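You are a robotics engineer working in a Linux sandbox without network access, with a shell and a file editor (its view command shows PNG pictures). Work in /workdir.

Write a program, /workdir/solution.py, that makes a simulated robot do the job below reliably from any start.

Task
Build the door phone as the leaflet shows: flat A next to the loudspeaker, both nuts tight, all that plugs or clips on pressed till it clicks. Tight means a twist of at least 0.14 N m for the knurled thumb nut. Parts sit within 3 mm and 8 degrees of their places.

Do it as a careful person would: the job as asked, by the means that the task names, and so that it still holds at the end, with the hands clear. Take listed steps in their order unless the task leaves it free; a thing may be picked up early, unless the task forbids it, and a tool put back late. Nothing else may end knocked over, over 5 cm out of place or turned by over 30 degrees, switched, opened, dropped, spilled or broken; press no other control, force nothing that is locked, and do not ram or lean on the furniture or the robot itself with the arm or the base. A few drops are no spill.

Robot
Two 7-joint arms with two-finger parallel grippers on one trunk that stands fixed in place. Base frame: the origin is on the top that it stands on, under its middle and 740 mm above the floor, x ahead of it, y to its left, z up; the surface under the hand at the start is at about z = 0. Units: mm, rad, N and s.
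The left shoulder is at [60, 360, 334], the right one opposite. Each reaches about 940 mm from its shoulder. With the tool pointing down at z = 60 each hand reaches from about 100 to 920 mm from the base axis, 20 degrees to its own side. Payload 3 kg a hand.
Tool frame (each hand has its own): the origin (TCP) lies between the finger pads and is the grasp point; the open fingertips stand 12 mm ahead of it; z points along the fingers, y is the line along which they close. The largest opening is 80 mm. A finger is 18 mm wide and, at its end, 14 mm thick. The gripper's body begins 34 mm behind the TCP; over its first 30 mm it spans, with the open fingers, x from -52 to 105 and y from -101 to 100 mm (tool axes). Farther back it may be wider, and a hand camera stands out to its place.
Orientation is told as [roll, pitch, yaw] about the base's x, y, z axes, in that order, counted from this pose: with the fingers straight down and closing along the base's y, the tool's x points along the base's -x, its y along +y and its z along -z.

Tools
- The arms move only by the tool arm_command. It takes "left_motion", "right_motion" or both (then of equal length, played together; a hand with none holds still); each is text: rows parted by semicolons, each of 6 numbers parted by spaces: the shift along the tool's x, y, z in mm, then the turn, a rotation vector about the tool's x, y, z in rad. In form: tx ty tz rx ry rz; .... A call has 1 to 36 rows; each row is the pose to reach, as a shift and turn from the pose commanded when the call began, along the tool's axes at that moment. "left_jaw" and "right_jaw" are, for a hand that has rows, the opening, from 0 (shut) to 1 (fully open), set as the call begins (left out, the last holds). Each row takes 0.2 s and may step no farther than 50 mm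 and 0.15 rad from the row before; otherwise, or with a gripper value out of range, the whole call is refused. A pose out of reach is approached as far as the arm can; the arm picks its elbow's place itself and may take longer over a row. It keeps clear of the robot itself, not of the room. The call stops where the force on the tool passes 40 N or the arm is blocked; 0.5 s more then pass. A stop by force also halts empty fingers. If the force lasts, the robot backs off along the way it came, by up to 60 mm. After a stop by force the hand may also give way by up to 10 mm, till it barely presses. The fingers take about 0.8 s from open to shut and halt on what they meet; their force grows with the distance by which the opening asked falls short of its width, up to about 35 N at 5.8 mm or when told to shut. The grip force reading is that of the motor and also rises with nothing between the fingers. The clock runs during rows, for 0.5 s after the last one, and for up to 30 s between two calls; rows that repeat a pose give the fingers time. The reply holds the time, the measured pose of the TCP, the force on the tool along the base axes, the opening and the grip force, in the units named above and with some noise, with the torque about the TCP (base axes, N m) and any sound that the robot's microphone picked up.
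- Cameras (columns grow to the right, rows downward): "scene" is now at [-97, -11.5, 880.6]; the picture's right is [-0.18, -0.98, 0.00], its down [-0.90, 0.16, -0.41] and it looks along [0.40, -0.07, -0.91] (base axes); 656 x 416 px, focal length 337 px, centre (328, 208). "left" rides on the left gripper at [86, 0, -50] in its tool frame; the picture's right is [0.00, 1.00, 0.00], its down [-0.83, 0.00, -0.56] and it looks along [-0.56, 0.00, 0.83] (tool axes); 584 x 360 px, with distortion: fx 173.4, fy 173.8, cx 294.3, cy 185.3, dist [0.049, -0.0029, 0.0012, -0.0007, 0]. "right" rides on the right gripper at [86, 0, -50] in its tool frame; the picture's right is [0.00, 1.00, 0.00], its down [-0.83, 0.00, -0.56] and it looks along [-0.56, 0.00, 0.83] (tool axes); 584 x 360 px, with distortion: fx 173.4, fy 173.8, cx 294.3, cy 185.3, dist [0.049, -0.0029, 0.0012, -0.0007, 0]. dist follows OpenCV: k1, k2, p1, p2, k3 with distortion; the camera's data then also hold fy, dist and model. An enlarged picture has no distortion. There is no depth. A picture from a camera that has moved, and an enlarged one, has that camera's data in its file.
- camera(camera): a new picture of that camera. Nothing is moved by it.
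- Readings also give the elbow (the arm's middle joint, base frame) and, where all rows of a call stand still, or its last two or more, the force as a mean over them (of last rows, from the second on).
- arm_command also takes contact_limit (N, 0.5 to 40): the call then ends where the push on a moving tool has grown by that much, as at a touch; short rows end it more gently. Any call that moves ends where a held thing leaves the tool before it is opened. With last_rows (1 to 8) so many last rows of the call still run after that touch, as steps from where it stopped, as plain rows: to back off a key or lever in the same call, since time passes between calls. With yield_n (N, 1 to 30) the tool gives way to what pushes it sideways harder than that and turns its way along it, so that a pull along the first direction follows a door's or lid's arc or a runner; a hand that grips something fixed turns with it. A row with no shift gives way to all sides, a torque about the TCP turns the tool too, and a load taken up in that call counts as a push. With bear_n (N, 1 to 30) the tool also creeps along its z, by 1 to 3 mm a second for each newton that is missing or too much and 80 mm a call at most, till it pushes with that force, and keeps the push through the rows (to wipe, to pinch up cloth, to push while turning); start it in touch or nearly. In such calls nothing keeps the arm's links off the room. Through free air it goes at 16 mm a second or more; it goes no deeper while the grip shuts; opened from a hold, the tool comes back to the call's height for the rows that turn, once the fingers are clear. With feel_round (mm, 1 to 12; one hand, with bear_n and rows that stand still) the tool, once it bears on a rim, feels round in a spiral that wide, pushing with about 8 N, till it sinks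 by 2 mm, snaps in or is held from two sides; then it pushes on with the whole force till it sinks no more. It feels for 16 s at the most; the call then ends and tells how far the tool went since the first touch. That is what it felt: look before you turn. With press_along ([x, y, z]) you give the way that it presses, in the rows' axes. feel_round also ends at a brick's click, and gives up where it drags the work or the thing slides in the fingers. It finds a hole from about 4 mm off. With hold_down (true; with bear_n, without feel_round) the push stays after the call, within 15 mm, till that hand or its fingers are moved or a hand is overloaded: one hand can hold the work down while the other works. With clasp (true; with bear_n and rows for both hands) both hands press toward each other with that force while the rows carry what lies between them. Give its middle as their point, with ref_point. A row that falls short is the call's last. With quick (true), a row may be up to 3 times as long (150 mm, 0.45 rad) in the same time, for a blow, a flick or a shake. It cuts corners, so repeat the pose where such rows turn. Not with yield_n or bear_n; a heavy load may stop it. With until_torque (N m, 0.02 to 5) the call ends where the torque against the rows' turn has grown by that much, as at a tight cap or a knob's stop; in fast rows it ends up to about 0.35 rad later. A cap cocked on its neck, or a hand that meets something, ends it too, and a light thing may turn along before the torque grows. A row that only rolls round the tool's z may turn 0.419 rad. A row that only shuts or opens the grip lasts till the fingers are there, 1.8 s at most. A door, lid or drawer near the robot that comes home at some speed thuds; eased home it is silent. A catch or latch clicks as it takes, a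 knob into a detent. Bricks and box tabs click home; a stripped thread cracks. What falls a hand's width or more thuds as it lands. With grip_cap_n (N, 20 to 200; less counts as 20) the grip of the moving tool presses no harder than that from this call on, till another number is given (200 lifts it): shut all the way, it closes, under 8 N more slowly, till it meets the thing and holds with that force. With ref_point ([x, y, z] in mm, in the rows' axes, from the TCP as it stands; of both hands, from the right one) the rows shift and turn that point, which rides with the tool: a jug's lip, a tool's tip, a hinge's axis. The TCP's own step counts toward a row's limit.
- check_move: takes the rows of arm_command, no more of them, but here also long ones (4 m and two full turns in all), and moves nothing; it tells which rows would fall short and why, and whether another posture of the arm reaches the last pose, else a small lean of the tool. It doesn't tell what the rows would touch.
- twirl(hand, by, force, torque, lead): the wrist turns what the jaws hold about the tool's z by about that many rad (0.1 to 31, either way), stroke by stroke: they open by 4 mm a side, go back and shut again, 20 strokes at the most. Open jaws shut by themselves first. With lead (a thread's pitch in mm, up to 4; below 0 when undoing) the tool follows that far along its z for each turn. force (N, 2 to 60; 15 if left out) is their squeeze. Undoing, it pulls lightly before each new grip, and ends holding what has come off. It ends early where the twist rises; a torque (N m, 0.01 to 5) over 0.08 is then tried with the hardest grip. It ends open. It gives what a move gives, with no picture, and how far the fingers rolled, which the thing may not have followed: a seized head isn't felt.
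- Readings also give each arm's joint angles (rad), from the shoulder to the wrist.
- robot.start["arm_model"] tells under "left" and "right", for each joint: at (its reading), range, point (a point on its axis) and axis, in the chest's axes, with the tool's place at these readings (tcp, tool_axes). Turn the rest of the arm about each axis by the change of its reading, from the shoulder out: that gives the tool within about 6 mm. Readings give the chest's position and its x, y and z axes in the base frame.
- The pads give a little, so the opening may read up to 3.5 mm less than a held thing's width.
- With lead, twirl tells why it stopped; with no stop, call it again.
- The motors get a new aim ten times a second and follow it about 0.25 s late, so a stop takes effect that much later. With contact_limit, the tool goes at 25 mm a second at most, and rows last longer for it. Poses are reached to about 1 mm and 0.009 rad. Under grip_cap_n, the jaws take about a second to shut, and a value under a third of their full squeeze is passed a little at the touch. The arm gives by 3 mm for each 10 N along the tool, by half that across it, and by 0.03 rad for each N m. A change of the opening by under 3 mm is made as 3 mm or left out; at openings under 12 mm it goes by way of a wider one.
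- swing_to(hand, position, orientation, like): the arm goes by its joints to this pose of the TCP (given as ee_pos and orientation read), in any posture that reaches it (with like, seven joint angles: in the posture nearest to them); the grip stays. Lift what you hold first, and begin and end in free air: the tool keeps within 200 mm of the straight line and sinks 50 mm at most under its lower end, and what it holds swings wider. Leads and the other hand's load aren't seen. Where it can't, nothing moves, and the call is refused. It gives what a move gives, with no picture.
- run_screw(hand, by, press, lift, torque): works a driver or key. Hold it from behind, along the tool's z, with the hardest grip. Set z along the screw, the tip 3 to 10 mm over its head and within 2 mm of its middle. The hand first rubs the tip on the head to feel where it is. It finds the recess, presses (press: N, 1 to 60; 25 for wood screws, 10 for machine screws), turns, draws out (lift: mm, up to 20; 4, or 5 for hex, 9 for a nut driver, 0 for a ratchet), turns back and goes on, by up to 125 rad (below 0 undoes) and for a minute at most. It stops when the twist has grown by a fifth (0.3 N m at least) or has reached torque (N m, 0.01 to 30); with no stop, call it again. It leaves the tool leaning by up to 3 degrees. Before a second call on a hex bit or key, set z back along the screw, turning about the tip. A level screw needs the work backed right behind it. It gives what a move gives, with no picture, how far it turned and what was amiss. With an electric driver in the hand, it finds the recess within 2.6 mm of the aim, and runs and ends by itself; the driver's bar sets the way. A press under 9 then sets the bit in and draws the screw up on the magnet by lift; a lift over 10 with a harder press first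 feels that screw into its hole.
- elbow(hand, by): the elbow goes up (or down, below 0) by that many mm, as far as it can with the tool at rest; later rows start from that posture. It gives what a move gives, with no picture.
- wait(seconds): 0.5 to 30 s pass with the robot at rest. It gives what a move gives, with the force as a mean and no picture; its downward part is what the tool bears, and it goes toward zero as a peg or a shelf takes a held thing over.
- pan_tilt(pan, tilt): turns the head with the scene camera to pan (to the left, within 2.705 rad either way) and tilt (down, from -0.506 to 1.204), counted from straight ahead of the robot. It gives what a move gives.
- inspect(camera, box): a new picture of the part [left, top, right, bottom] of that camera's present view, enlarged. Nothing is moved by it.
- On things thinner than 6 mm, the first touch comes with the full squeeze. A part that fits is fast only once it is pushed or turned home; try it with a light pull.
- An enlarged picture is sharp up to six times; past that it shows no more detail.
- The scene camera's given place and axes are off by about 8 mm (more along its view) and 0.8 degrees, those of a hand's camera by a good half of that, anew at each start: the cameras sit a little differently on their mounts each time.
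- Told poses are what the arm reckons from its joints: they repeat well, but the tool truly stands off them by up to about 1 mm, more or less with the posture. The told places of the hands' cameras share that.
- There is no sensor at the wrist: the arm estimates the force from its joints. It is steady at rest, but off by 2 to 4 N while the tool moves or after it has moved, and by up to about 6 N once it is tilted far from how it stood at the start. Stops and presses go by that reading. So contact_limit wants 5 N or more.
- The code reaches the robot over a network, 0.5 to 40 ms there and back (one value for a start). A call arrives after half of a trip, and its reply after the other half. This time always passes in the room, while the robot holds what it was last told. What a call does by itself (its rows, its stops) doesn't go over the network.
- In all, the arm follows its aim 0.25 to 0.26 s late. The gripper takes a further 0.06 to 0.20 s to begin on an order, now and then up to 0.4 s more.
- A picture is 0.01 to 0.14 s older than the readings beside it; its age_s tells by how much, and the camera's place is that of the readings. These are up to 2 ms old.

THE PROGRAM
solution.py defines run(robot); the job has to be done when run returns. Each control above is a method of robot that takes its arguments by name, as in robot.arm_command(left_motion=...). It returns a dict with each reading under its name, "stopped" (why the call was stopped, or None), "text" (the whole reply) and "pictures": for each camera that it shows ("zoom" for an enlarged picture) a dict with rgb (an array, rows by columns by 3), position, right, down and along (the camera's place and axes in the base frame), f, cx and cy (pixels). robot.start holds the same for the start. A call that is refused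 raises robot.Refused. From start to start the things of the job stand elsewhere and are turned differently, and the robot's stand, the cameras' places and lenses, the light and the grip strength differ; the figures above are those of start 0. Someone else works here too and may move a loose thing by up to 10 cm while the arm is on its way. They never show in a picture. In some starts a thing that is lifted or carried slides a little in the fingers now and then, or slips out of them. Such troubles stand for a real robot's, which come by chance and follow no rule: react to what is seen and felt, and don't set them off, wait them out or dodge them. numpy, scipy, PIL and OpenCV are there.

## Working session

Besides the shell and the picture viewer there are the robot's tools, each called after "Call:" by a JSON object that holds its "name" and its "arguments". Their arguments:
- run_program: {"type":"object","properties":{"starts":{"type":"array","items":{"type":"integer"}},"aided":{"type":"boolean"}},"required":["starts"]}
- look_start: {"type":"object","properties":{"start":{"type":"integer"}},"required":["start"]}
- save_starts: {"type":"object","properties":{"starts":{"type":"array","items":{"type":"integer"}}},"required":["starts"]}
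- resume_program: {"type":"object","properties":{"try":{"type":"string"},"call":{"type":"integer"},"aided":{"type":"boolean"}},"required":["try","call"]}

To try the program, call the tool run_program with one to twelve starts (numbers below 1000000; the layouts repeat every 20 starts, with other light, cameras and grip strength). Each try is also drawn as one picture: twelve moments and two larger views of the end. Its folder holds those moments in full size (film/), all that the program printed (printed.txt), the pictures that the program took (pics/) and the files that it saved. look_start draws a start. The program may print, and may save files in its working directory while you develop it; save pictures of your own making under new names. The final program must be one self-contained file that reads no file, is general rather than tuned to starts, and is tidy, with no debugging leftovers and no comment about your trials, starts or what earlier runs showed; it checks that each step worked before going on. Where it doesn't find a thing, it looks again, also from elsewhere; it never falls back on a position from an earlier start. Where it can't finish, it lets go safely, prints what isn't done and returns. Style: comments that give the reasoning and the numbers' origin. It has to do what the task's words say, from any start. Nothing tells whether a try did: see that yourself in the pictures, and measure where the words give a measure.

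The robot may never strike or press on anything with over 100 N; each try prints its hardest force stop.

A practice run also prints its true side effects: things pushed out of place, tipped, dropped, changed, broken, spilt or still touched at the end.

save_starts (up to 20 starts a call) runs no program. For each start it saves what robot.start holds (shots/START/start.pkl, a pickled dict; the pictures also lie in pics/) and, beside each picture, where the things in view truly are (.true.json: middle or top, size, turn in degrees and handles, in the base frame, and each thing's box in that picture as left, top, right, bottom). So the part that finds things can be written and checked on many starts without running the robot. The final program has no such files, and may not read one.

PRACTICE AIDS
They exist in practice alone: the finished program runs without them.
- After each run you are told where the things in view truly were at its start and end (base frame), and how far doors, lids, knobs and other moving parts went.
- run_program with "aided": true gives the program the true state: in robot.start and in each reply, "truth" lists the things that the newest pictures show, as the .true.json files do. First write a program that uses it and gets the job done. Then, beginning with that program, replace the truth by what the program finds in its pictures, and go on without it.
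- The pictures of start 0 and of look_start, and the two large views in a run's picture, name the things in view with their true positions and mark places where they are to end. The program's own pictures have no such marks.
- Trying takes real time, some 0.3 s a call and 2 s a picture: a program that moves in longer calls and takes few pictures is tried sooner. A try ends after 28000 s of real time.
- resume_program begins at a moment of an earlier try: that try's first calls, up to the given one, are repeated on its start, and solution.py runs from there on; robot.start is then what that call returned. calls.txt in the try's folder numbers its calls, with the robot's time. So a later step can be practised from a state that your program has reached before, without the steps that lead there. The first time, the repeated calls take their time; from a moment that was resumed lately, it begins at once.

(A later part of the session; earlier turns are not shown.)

Call:
{"name": "run_program", "arguments": {"starts": [54,55,56,57,58,59,45,48], "aided": true}}

```text
start 54: the program ran to its end; ended at 1205 s after 629 calls; force stops 0; side effects: none; picture: runs/038_start54/film.png
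truly, at the start (base frame, mm): round loudspeaker middle [320.0, 220.0, 17.0], turned -90.0 degrees; red name plate middle [375.0, -248.0, 22.0], turned -26.0 degrees; yellow name plate middle [289.0, -369.0, 13.0], turned 85.0 degrees; teal name plate middle [341.0, -148.0, 22.0], turned 12.0 degrees; door phone cover middle [475.0, 30.0, 24.0], turned -90.0 degrees; camera module middle [322.0, 377.0, 24.0], turned -148.0 degrees; fob reader middle [212.0, 227.0, 10.0], turned 77.0 degrees; steel bell push middle [401.0, -143.0, 16.0], turned -76.0 degrees; steel bell push middle [336.0, -225.0, 16.0], turned 128.0 degrees; steel bell push middle [341.0, -367.0, 7.0], turned 135.0 degrees; knurled thumb nut middle [461.0, -188.0, 17.0], turned 92.0 degrees; knurled thumb nut middle [435.0, -230.0, 17.0], turned -90.0 degrees; lens bezel middle [449.0, -373.0, 6.0], turned 151.0 degrees; rain hood middle [398.0, 264.0, 35.0], turned 119.0 degrees; door phone leaflet middle [637.0, 9.0, 133.0], turned -91.0 degrees; green job board middle [390.0, 30.0, 9.0], turned -90.0 degrees
truly, at the end (base frame, mm): red name plate middle [350.0, 39.0, 33.0], turned -90.0 degrees; yellow name plate middle [350.0, 7.0, 33.0], turned -90.0 degrees; teal name plate middle [350.0, -25.0, 33.0], turned -90.0 degrees; door phone cover middle [341.0, 31.0, 28.0], turned -90.0 degrees; steel bell push middle [325.0, -25.0, 33.0], turned -46.0 degrees; steel bell push middle [325.0, 7.0, 33.0], turned -151.0 degrees; steel bell push middle [325.0, 39.0, 33.0], turned -136.0 degrees; knurled thumb nut middle [341.0, -91.0, 50.0], turned -43.0 degrees; knurled thumb nut middle [341.0, 153.0, 50.0], turned -8.0 degrees; lens bezel middle [341.0, 121.0, 49.0], turned -75.0 degrees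; rain hood middle [341.0, 140.0, 39.0], turned -90.0 degrees
The door phone is built.

start 55: the program ran to its end; ended at 1118 s after 603 calls; force stops 0; side effects: none; picture: runs/038_start55/film.png
truly, at the start (base frame, mm): round loudspeaker middle [270.0, 220.0, 17.0], turned -90.0 degrees; red name plate middle [387.0, -358.0, 13.0], turned 78.0 degrees; yellow name plate middle [322.0, -325.0, 22.0], turned 132.0 degrees; teal name plate middle [255.0, -160.0, 23.0], turned -90.0 degrees; door phone cover middle [425.0, 30.0, 24.0], turned -90.0 degrees; camera module middle [184.0, 175.0, 15.0], turned 9.0 degrees; fob reader middle [299.0, 350.0, 19.0], turned -3.0 degrees; knurled thumb nut middle [356.0, -135.0, 17.0], turned 57.0 degrees; knurled thumb nut middle [377.0, -213.0, 17.0], turned -25.0 degrees; lens bezel middle [390.0, -318.0, 15.0], turned 37.0 degrees; rain hood middle [428.0, 313.0, 35.0], turned -6.0 degrees; door phone leaflet middle [586.0, 31.0, 133.0], turned -90.0 degrees; orange t-shirt middle [411.0, 519.0, 46.0], its own corners (two of the hem, then the upper outer ends) [[455.0, 618.0, 2.0], [435.0, 585.0, 1.0], [371.0, 615.0, 30.0], [386.0, 616.0, 4.0]], the middle of its top edge [389.0, 460.0, 78.0], 12% lying open; green job board middle [340.0, 30.0, 9.0], turned -90.0 degrees; door phone chassis middle [290.0, 30.0, 30.0], turned -90.0 degrees
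truly, at the end (base frame, mm): red name plate middle [299.0, 39.0, 33.0], turned -90.0 degrees; yellow name plate middle [299.0, 7.0, 33.0], turned -90.0 degrees; teal name plate middle [299.0, -25.0, 33.0], turned -90.0 degrees; door phone cover middle [290.0, 31.0, 28.0], turned -90.0 degrees; steel bell push middle [275.0, 39.0, 33.0], turned -14.0 degrees; steel bell push middle [275.0, 7.0, 33.0], turned -165.0 degrees; steel bell push middle [275.0, -25.0, 33.0], turned -151.0 degrees; knurled thumb nut middle [290.0, -91.0, 50.0], turned -144.0 degrees; knurled thumb nut middle [290.0, 153.0, 50.0], turned -111.0 degrees; lens bezel middle [290.0, 121.0, 49.0], turned 67.0 degrees; rain hood middle [290.0, 140.0, 39.0], turned -90.0 degrees
The door phone is built.

start 56: the program ran to its end; ended at 1286 s after 710 calls; force stops 0; side effects: none; picture: runs/038_start56/film.png
truly, at the start (base frame, mm): round loudspeaker middle [299.0, 61.0, 17.0], turned -171.0 degrees; red name plate middle [292.0, -364.0, 22.0], turned -92.0 degrees; yellow name plate middle [250.0, -498.0, 7.0], turned 31.0 degrees; teal name plate middle [408.0, -338.0, 22.0], turned -151.0 degrees; door phone cover middle [375.0, -120.0, 24.0], turned -90.0 degrees; camera module middle [159.0, -100.0, 24.0], turned -129.0 degrees; fob reader middle [255.0, 211.0, 19.0], turned -156.0 degrees; steel bell push middle [306.0, -292.0, 15.0], turned -168.0 degrees; steel bell push middle [195.0, -539.0, 7.0], turned -13.0 degrees; steel bell push middle [257.0, -443.0, 15.0], turned -129.0 degrees; knurled thumb nut middle [335.0, -320.0, 17.0], turned -90.0 degrees; knurled thumb nut middle [335.0, -380.0, 17.0], turned -90.0 degrees; lens bezel middle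 [340.0, -515.0, 6.0], turned -138.0 degrees; rain hood middle [285.0, 136.0, 35.0], turned -94.0 degrees; door phone leaflet middle [533.0, -120.0, 133.0], turned -90.0 degrees; green job board middle [290.0, -120.0, 9.0], turned -90.0 degrees
truly, at the end (base frame, mm): red name plate middle [249.0, -112.0, 33.0], turned -90.0 degrees; yellow name plate middle [249.0, -143.0, 33.0], turned -90.0 degrees; teal name plate middle [249.0, -176.0, 33.0], turned -90.0 degrees; door phone cover middle [240.0, -120.0, 28.0], turned -90.0 degrees; steel bell push middle [225.0, -112.0, 33.0], turned -11.0 degrees; steel bell push middle [225.0, -176.0, 33.0], turned -30.0 degrees; steel bell push middle [225.0, -144.0, 33.0], turned -46.0 degrees; knurled thumb nut middle [241.0, -242.0, 50.0], turned -67.0 degrees; knurled thumb nut middle [240.0, 2.0, 50.0], turned 113.0 degrees; lens bezel middle [240.0, -30.0, 49.0], turned -18.0 degrees; rain hood middle [240.0, -11.0, 39.0], turned -90.0 degrees
fob reader: the fob reader slipped out of the fingers
bell push: the bell push isn't where it seemed to be
The door phone is built.

start 57: the program ran to its end; ended at 1131 s after 632 calls; force stops 0; side effects: none; picture: runs/038_start57/film.png
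truly, at the start (base frame, mm): round loudspeaker middle [329.0, 285.0, 17.0], turned 100.0 degrees; red name plate middle [302.0, -255.0, 22.0], turned 58.0 degrees; yellow name plate middle [289.0, -189.0, 22.0], turned -40.0 degrees; teal name plate middle [372.0, -133.0, 22.0], turned 174.0 degrees; door phone cover middle [450.0, 80.0, 24.0], turned -91.0 degrees; camera module middle [221.0, 177.0, 15.0], turned -125.0 degrees; fob reader middle [238.0, 278.0, 13.0], turned -148.0 degrees; steel bell push middle [502.0, 4.0, 15.0], turned -122.0 degrees; steel bell push middle [366.0, -291.0, 6.0], turned -89.0 degrees; steel bell push middle [400.0, -193.0, 15.0], turned 141.0 degrees; knurled thumb nut middle [446.0, -109.0, 17.0], turned -56.0 degrees; knurled thumb nut middle [435.0, -180.0, 17.0], turned -90.0 degrees; lens bezel middle [250.0, -342.0, 6.0], turned -11.0 degrees; rain hood middle [505.0, 353.0, 35.0], turned -78.0 degrees; door phone leaflet middle [633.0, 80.0, 133.0], turned -90.0 degrees; orange t-shirt middle [461.0, 569.0, 46.0], its own corners (two of the hem, then the upper outer ends) [[505.0, 668.0, 2.0], [485.0, 635.0, 1.0], [421.0, 665.0, 30.0], [436.0, 666.0, 4.0]], the middle of its top edge [439.0, 510.0, 78.0], 12% lying open
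truly, at the end (base frame, mm): red name plate middle [349.0, 88.0, 33.0], turned -90.0 degrees; yellow name plate middle [349.0, 56.0, 33.0], turned -90.0 degrees; teal name plate middle [349.0, 24.0, 33.0], turned -90.0 degrees; door phone cover middle [341.0, 79.0, 28.0], turned -90.0 degrees; steel bell push middle [325.0, 56.0, 33.0], turned 150.0 degrees; steel bell push middle [325.0, 88.0, 33.0], turned -178.0 degrees; steel bell push middle [325.0, 24.0, 33.0], turned -15.0 degrees; knurled thumb nut middle [340.0, -42.0, 50.0], turned 110.0 degrees; knurled thumb nut middle [341.0, 202.0, 50.0], turned 48.0 degrees; lens bezel middle [341.0, 169.0, 49.0], turned -86.0 degrees; rain hood middle [341.0, 189.0, 39.0], turned -90.0 degrees
bell push: the left hand didn't get hold of the bell push
bell push: the bell push isn't where it seemed to be
bell push: the bell push isn't where it seemed to be
The door phone is built.

start 58: the program ran to its end; ended at 1427 s after 629 calls; force stops 0; side effects: none; picture: runs/038_start58/film.png
truly, at the start (base frame, mm): round loudspeaker middle [352.0, 231.0, 17.0], turned -171.0 degrees; red name plate middle [401.0, -247.0, 22.0], turned -15.0 degrees; yellow name plate middle [400.0, -377.0, 13.0], turned -2.0 degrees; teal name plate middle [401.0, -49.0, 22.0], turned -103.0 degrees; door phone cover middle [475.0, 30.0, 24.0], turned -90.0 degrees; camera module middle [360.0, 360.0, 24.0], turned 161.0 degrees; fob reader middle [246.0, 269.0, 15.0], turned 97.0 degrees; steel bell push middle [464.0, -140.0, 15.0], turned 163.0 degrees; knurled thumb nut middle [402.0, -146.0, 17.0], turned 157.0 degrees; knurled thumb nut middle [452.0, -221.0, 17.0], turned -1.0 degrees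; lens bezel middle [440.0, -376.0, 6.0], turned -36.0 degrees; rain hood middle [436.0, 336.0, 35.0], turned 62.0 degrees; door phone leaflet middle [639.0, 44.0, 133.0], turned -90.0 degrees; green job board middle [390.0, 30.0, 9.0], turned -90.0 degrees; door phone chassis middle [340.0, 30.0, 30.0], turned -90.0 degrees
truly, at the end (base frame, mm): red name plate middle [350.0, 37.0, 33.0], turned -90.0 degrees; yellow name plate middle [350.0, 5.0, 33.0], turned -90.0 degrees; teal name plate middle [350.0, -27.0, 33.0], turned -90.0 degrees; door phone cover middle [341.0, 29.0, 28.0], turned -90.0 degrees; steel bell push middle [326.0, -26.0, 33.0], turned 30.0 degrees; steel bell push middle [326.0, 38.0, 33.0], turned -14.0 degrees; steel bell push middle [326.0, 6.0, 33.0], turned -149.0 degrees; knurled thumb nut middle [341.0, 152.0, 50.0], turned 138.0 degrees; knurled thumb nut middle [341.0, -92.0, 50.0], turned -121.0 degrees; lens bezel middle [341.0, 119.0, 49.0], turned -52.0 degrees; rain hood middle [341.0, 139.0, 39.0], turned -90.0 degrees
thumb nut: the thumb nut slipped out of the fingers
The door phone is built.

start 59: the program ran to its end; ended at 1141 s after 610 calls; force stops 0; side effects: none; picture: runs/038_start59/film.png
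truly, at the start (base frame, mm): round loudspeaker middle [320.0, 270.0, 17.0], turned -90.0 degrees; red name plate middle [276.0, -221.0, 22.0], turned 148.0 degrees; yellow name plate middle [397.0, -171.0, 22.0], turned -5.0 degrees; teal name plate middle [411.0, -86.0, 22.0], turned 163.0 degrees; door phone cover middle [475.0, 80.0, 24.0], turned -90.0 degrees; camera module middle [216.0, 113.0, 15.0], turned 178.0 degrees; fob reader middle [267.0, 274.0, 19.0], turned -22.0 degrees; steel bell push middle [411.0, 109.0, 16.0], turned 11.0 degrees; steel bell push middle [332.0, -252.0, 16.0], turned 111.0 degrees; steel bell push middle [411.0, -318.0, 7.0], turned -47.0 degrees; knurled thumb nut middle [401.0, -30.0, 17.0], turned 121.0 degrees; knurled thumb nut middle [435.0, -180.0, 17.0], turned -90.0 degrees; lens bezel middle [400.0, -223.0, 15.0], turned -2.0 degrees; rain hood middle [390.0, 381.0, 35.0], turned 156.0 degrees; door phone leaflet middle [633.0, 80.0, 133.0], turned -90.0 degrees; orange t-shirt middle [461.0, 569.0, 46.0], its own corners (two of the hem, then the upper outer ends) [[505.0, 668.0, 2.0], [485.0, 635.0, 1.0], [421.0, 665.0, 30.0], [436.0, 666.0, 4.0]], the middle of its top edge [439.0, 510.0, 78.0], 12% lying open
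truly, at the end (base frame, mm): red name plate middle [349.0, 89.0, 33.0], turned -90.0 degrees; yellow name plate middle [349.0, 57.0, 33.0], turned -90.0 degrees; teal name plate middle [349.0, 25.0, 33.0], turned -90.0 degrees; door phone cover middle [341.0, 81.0, 28.0], turned -90.0 degrees; steel bell push middle [324.0, 25.0, 33.0], turned 165.0 degrees; steel bell push middle [325.0, 89.0, 33.0], turned 105.0 degrees; steel bell push middle [325.0, 57.0, 33.0], turned 179.0 degrees; knurled thumb nut middle [340.0, -41.0, 50.0], turned 127.0 degrees; knurled thumb nut middle [341.0, 203.0, 50.0], turned -40.0 degrees; lens bezel middle [341.0, 171.0, 49.0], turned -33.0 degrees; rain hood middle [341.0, 190.0, 39.0], turned -90.0 degrees
bell push: the bell push isn't where it seemed to be
The door phone is built.

start 45: the program ran to its end; ended at 1125 s after 595 calls; force stops 0; side effects: none; picture: runs/038_start45/film.png
truly, at the start (base frame, mm): round loudspeaker middle [320.0, 170.0, 17.0], turned -90.0 degrees; red name plate middle [340.0, -406.0, 7.0], turned -109.0 degrees; yellow name plate middle [288.0, -358.0, 22.0], turned -95.0 degrees; teal name plate middle [392.0, -200.0, 22.0], turned 41.0 degrees; door phone cover middle [475.0, -20.0, 24.0], turned -90.0 degrees; camera module middle [213.0, 31.0, 15.0], turned 21.0 degrees; fob reader middle [244.0, 116.0, 14.0], turned -111.0 degrees; steel bell push middle [413.0, -60.0, 16.0], turned 132.0 degrees; steel bell push middle [383.0, -431.0, 7.0], turned -176.0 degrees; steel bell push middle [302.0, -284.0, 15.0], turned 99.0 degrees; knurled thumb nut middle [404.0, -154.0, 17.0], turned 146.0 degrees; knurled thumb nut middle [414.0, -270.0, 17.0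], turned -113.0 degrees; lens bezel middle [289.0, -431.0, 6.0], turned 110.0 degrees; rain hood middle [451.0, 255.0, 35.0], turned -172.0 degrees; door phone leaflet middle [633.0, -20.0, 133.0], turned -90.0 degrees; green job board middle [390.0, -20.0, 9.0], turned -90.0 degrees
truly, at the end (base frame, mm): red name plate middle [349.0, -11.0, 33.0], turned -88.0 degrees; yellow name plate middle [349.0, -43.0, 33.0], turned -90.0 degrees; teal name plate middle [349.0, -75.0, 33.0], turned -90.0 degrees; door phone cover middle [340.0, -19.0, 28.0], turned -90.0 degrees; steel bell push middle [325.0, -11.0, 33.0], turned 180.0 degrees; steel bell push middle [325.0, -75.0, 33.0], turned 91.0 degrees; knurled thumb nut middle [341.0, -141.0, 50.0], turned 150.0 degrees; knurled thumb nut middle [340.0, 103.0, 50.0], turned -87.0 degrees; lens bezel middle [340.0, 71.0, 49.0], turned -26.0 degrees; rain hood middle [340.0, 90.0, 39.0], turned -90.0 degrees
The door phone is built.

start 48: the program ran to its end; ended at 1190 s after 635 calls; force stops 0; side effects: none; picture: runs/038_start48/film.png
truly, at the start (base frame, mm): round loudspeaker middle [320.0, 120.0, 17.0], turned -90.0 degrees; red name plate middle [354.0, -328.0, 22.0], turned 12.0 degrees; yellow name plate middle [310.0, -460.0, 7.0], turned 97.0 degrees; teal name plate middle [411.0, -189.0, 22.0], turned 47.0 degrees; door phone cover middle [475.0, -70.0, 24.0], turned -90.0 degrees; camera module middle [215.0, 194.0, 15.0], turned -145.0 degrees; fob reader middle [258.0, 121.0, 19.0], turned 20.0 degrees; steel bell push middle [423.0, -51.0, 16.0], turned -113.0 degrees; steel bell push middle [318.0, -486.0, 6.0], turned -99.0 degrees; steel bell push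 middle [416.0, -383.0, 16.0], turned 101.0 degrees; knurled thumb nut middle [390.0, -255.0, 17.0], turned -4.0 degrees; knurled thumb nut middle [413.0, -327.0, 17.0], turned 125.0 degrees; lens bezel middle [383.0, -490.0, 6.0], turned -19.0 degrees; rain hood middle [415.0, 166.0, 35.0], turned 77.0 degrees; door phone leaflet middle [637.0, 41.0, 133.0], turned -91.0 degrees; green job board middle [390.0, -70.0, 9.0], turned -90.0 degrees
truly, at the end (base frame, mm): red name plate middle [349.0, -62.0, 33.0], turned -90.0 degrees; yellow name plate middle [349.0, -94.0, 33.0], turned -90.0 degrees; teal name plate middle [349.0, -126.0, 33.0], turned -90.0 degrees; door phone cover middle [340.0, -71.0, 28.0], turned -90.0 degrees; steel bell push middle [324.0, -126.0, 33.0], turned 180.0 degrees; steel bell push middle [324.0, -62.0, 33.0], turned -136.0 degrees; steel bell push middle [324.0, -94.0, 33.0], turned -75.0 degrees; knurled thumb nut middle [340.0, 52.0, 50.0], turned 64.0 degrees; knurled thumb nut middle [340.0, -192.0, 50.0], turned 46.0 degrees; lens bezel middle [339.0, 19.0, 49.0], turned 117.0 degrees; rain hood middle [340.0, 39.0, 39.0], turned -90.0 degrees
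name plate C: the name plate C isn't where it seemed to be
The door phone is built.
```

```bash
cd /workdir; for r in runs/038_start*; do echo $r snaps $(grep -o "heard: snap" $r/log.txt | wc -l) pops $(grep -c "pop" $r/log.txt) thuds $(grep -c thud $r/log.txt) tight $(grep -E " tight " $r/log.txt | awk '{print $4}'); done; python3 dev/tr.py 038 | grep -v "survey: missing \[\]" | cut -c1-190
```

```text
runs/038_start45 snaps 7 pops 0 thuds 0 tight True True
runs/038_start48 snaps 7 pops 0 thuds 0 tight True True
runs/038_start54 snaps 7 pops 0 thuds 0 tight True True
runs/038_start55 snaps 7 pops 0 thuds 0 tight True True
runs/038_start56 snaps 7 pops 0 thuds 0 tight True True
runs/038_start57 snaps 7 pops 0 thuds 0 tight True True
runs/038_start58 snaps 7 pops 0 thuds 1 tight True True
runs/038_start59 snaps 7 pops 0 thuds 0 tight True True
##### 038_start45
179 251 hold 0.81 change [1.04 0.34 -0.38 0 0.07 -3.13] err[-0.2 0.9 0.1] tilt 70/70 yaw -61/-63 { plate A}
The door phone is built.
595 1125 end (1777s) cpu 143s 499MB {ain hood}
refused swings 0 {'take': 15, 'seat_part': 14, 'hand_over': 4, 'set_down': 1}
##### 038_start48
240 356 look l False False 0.69 [411.8 -188.5 21.4] moved 0.0 err[-33.2 44.5 -0.6] tilt 0/0 yaw 47/7 { plate C}
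name plate C: the name plate C isn't where it seemed to be
240 356 == hunt (584s) { plate C}
The door phone is built.
635 1190 end (1836s) cpu 154s 549MB {ain hood}
refused swings 1 {'take': 17, 'seat_part': 14, 'hand_over': 4, 'hunt': 1, 'set_down': 2}
##### 038_start54
597 1160 look r True True 0.64 [397. 264.1 35.] moved 9.9 err[-1. 0.1 0] tilt 0/0 yaw 118/119 {ain hood}
The door phone is built.
629 1205 end (1886s) cpu 143s 556MB {ain hood}
refused swings 1 {'take': 17, 'seat_part': 14, 'set_down': 3, 'hand_over': 3}
##### 038_start55
136 181 hold 0.91 change [0.38 -0.83 -0.34 -0.08 0 -0.01] err[1. -0.5 -0.3] tilt 3/3 yaw -3/-3 {b reader}
258 330 == make_room bell push (542s) {ell push}
The door phone is built.
603 1118 end (1791s) cpu 151s 549MB {ain hood}
refused swings 1 {'take': 17, 'seat_part': 14, 'make_room': 1, 'set_down': 2, 'hand_over': 3}
##### 038_start56
fob reader: the fob reader slipped out of the fingers
160 234 == hunt (396s) {b reader}
161 234 > arm_c l [367.6 90.3 92.6] F [-0.1 -0.4 -0.8] the held thing left the tool; the commanded pose is now the measured one {b reader}
479 678 look r False False 0.60 [370.1 89. 15.5] moved 0.0 err[-22.9 -60 -0.5] tilt 90/90 {ell push}
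bell push: the bell push isn't where it seemed to be
479 678 == hunt (1017s) {ell push}
677 1245 SITS False 0.81 [0.87 -0.31 2.02] err[-0.2 -0.4 0.7] tilt 0/0 {ns bezel}
The door phone is built.
710 1286 end (1965s) cpu 181s 548MB {ain hood}
refused swings 1 {'take': 20, 'seat_part': 14, 'set_down': 4, 'hunt': 2, 'hand_over': 4}
##### 038_start57
bell push: the left hand didn't get hold of the bell push
264 350 look l True False 0.65 [365.7 -290.4 6.7] moved 0.0 err[44.7 76.6 -0.3] tilt 89/90 {ell push}
bell push: the bell push isn't where it seemed to be
bell push: the bell push isn't where it seemed to be
317 419 == hunt (661s) {ell push}
388 514 == hunt (791s) {ell push}
The door phone is built.
632 1131 end (1776s) cpu 141s 533MB {ain hood}
refused swings 1 {'take': 18, 'seat_part': 14, 'hand_over': 3, 'hunt': 2, 'set_down': 1}
##### 038_start58
123 196 look r True True 0.65 [244.6 269. 9.7] moved 12.9 err[-0.4 0 -5.3] tilt 16/33 yaw 96/96 {b reader}
129 208 look r True True 0.75 [245.7 269.3 14.7] moved 5.0 err[0.7 0.3 -0.3] tilt 33/33 yaw 96/96 {b reader}
444 645 > swing r [450.8 -64.6 154.8] F [0.1 -2.9 2.5] heard: thud / stopped (right hand): the held thing left the tool; the commanded pose is now th {humb nut}
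thumb nut: the thumb nut slipped out of the fingers
487 956 == hunt (1497s) {humb nut}
597 1378 SITS False 0.73 [-1.91 -0.94 -0.78] err[0.7 0.1 0.3] tilt 0/0 {ns bezel}
The door phone is built.
629 1427 end (2219s) cpu 158s 566MB {ain hood}
refused swings 5 {'take': 15, 'seat_part': 15, 'hand_over': 4, 'hunt': 1}
##### 038_start59
161 217 look l True True 0.60 [275. -219.1 21.4] moved 9.4 err[-1. 0.9 -0.6] tilt 0/6 yaw 148/148 { plate A}
358 468 look l False True 0.62 [335.1 -243.6 15.5] moved 8.6 err[-3.9 -9.6 -0.5] tilt 89/90 {ell push}
361 473 look l False False 0.62 [335.1 -243.6 15.5] moved 0.0 err[-19.9 -63.6 0.5] tilt 89/90 {ell push}
bell push: the bell push isn't where it seemed to be
361 473 == hunt (748s) {ell push}
The door phone is built.
610 1141 end (1871s) cpu 131s 548MB {ain hood}
refused swings 0 {'take': 16, 'seat_part': 14, 'hand_over': 3, 'hunt': 1, 'set_down': 1}
```

View /workdir/runs/038_start45/film.png

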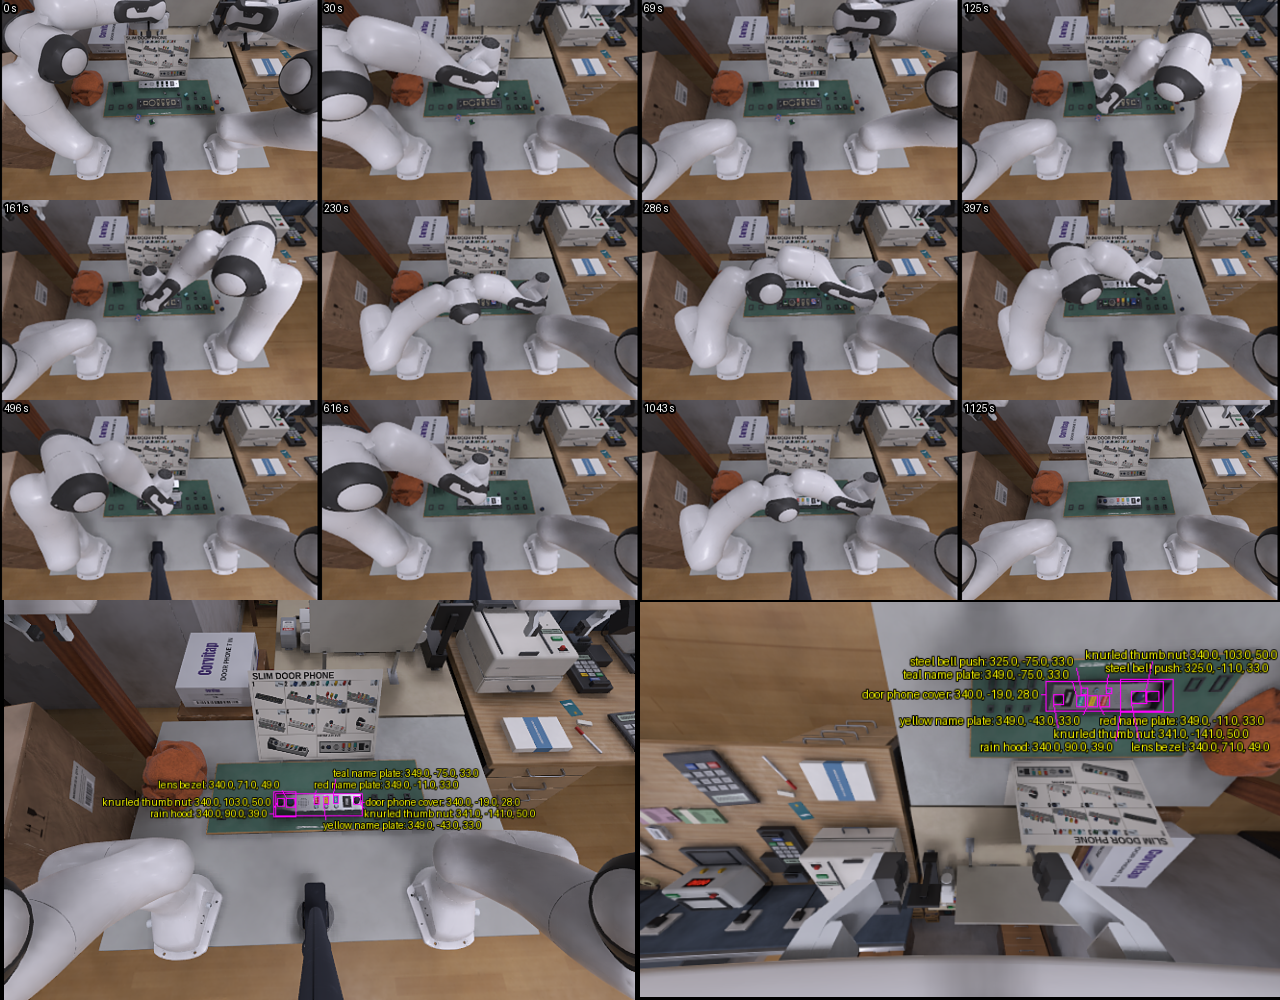

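```bash
cd /workdir && ls && ls snaps | tail -5 && wc -l src/*.py && cat dev/build.py
```

```text
dev
pics
runs
shots
snaps
solution.py
src
start0
v
02_0325_fallbacks
02_0516_03_finder
02_0532_04
02_0640_pre_tidy
02_0642_tidy1
   208 src/a_geom.py
   370 src/b_fit.py
   132 src/c_shapes.py
   186 src/d_parts.py
   248 src/e_arm.py
   236 src/f_rig.py
   140 src/g_setup.py
   191 src/h_find.py
   340 src/i_plan.py
   159 src/j_look.py
   317 src/k_handle.py
   132 src/l_job.py
  2659 total
import glob,sys
def source(skip=()):
    return ''.join(open(f).read() for f in sorted(glob.glob('/workdir/src/[a-z]*.py')) if not any(s in f for s in skip))
if __name__=='__main__':
    open('/workdir/solution.py','w').write(source()+''.join('\n\n'+open(f).read() for f in sys.argv[1:]))
```

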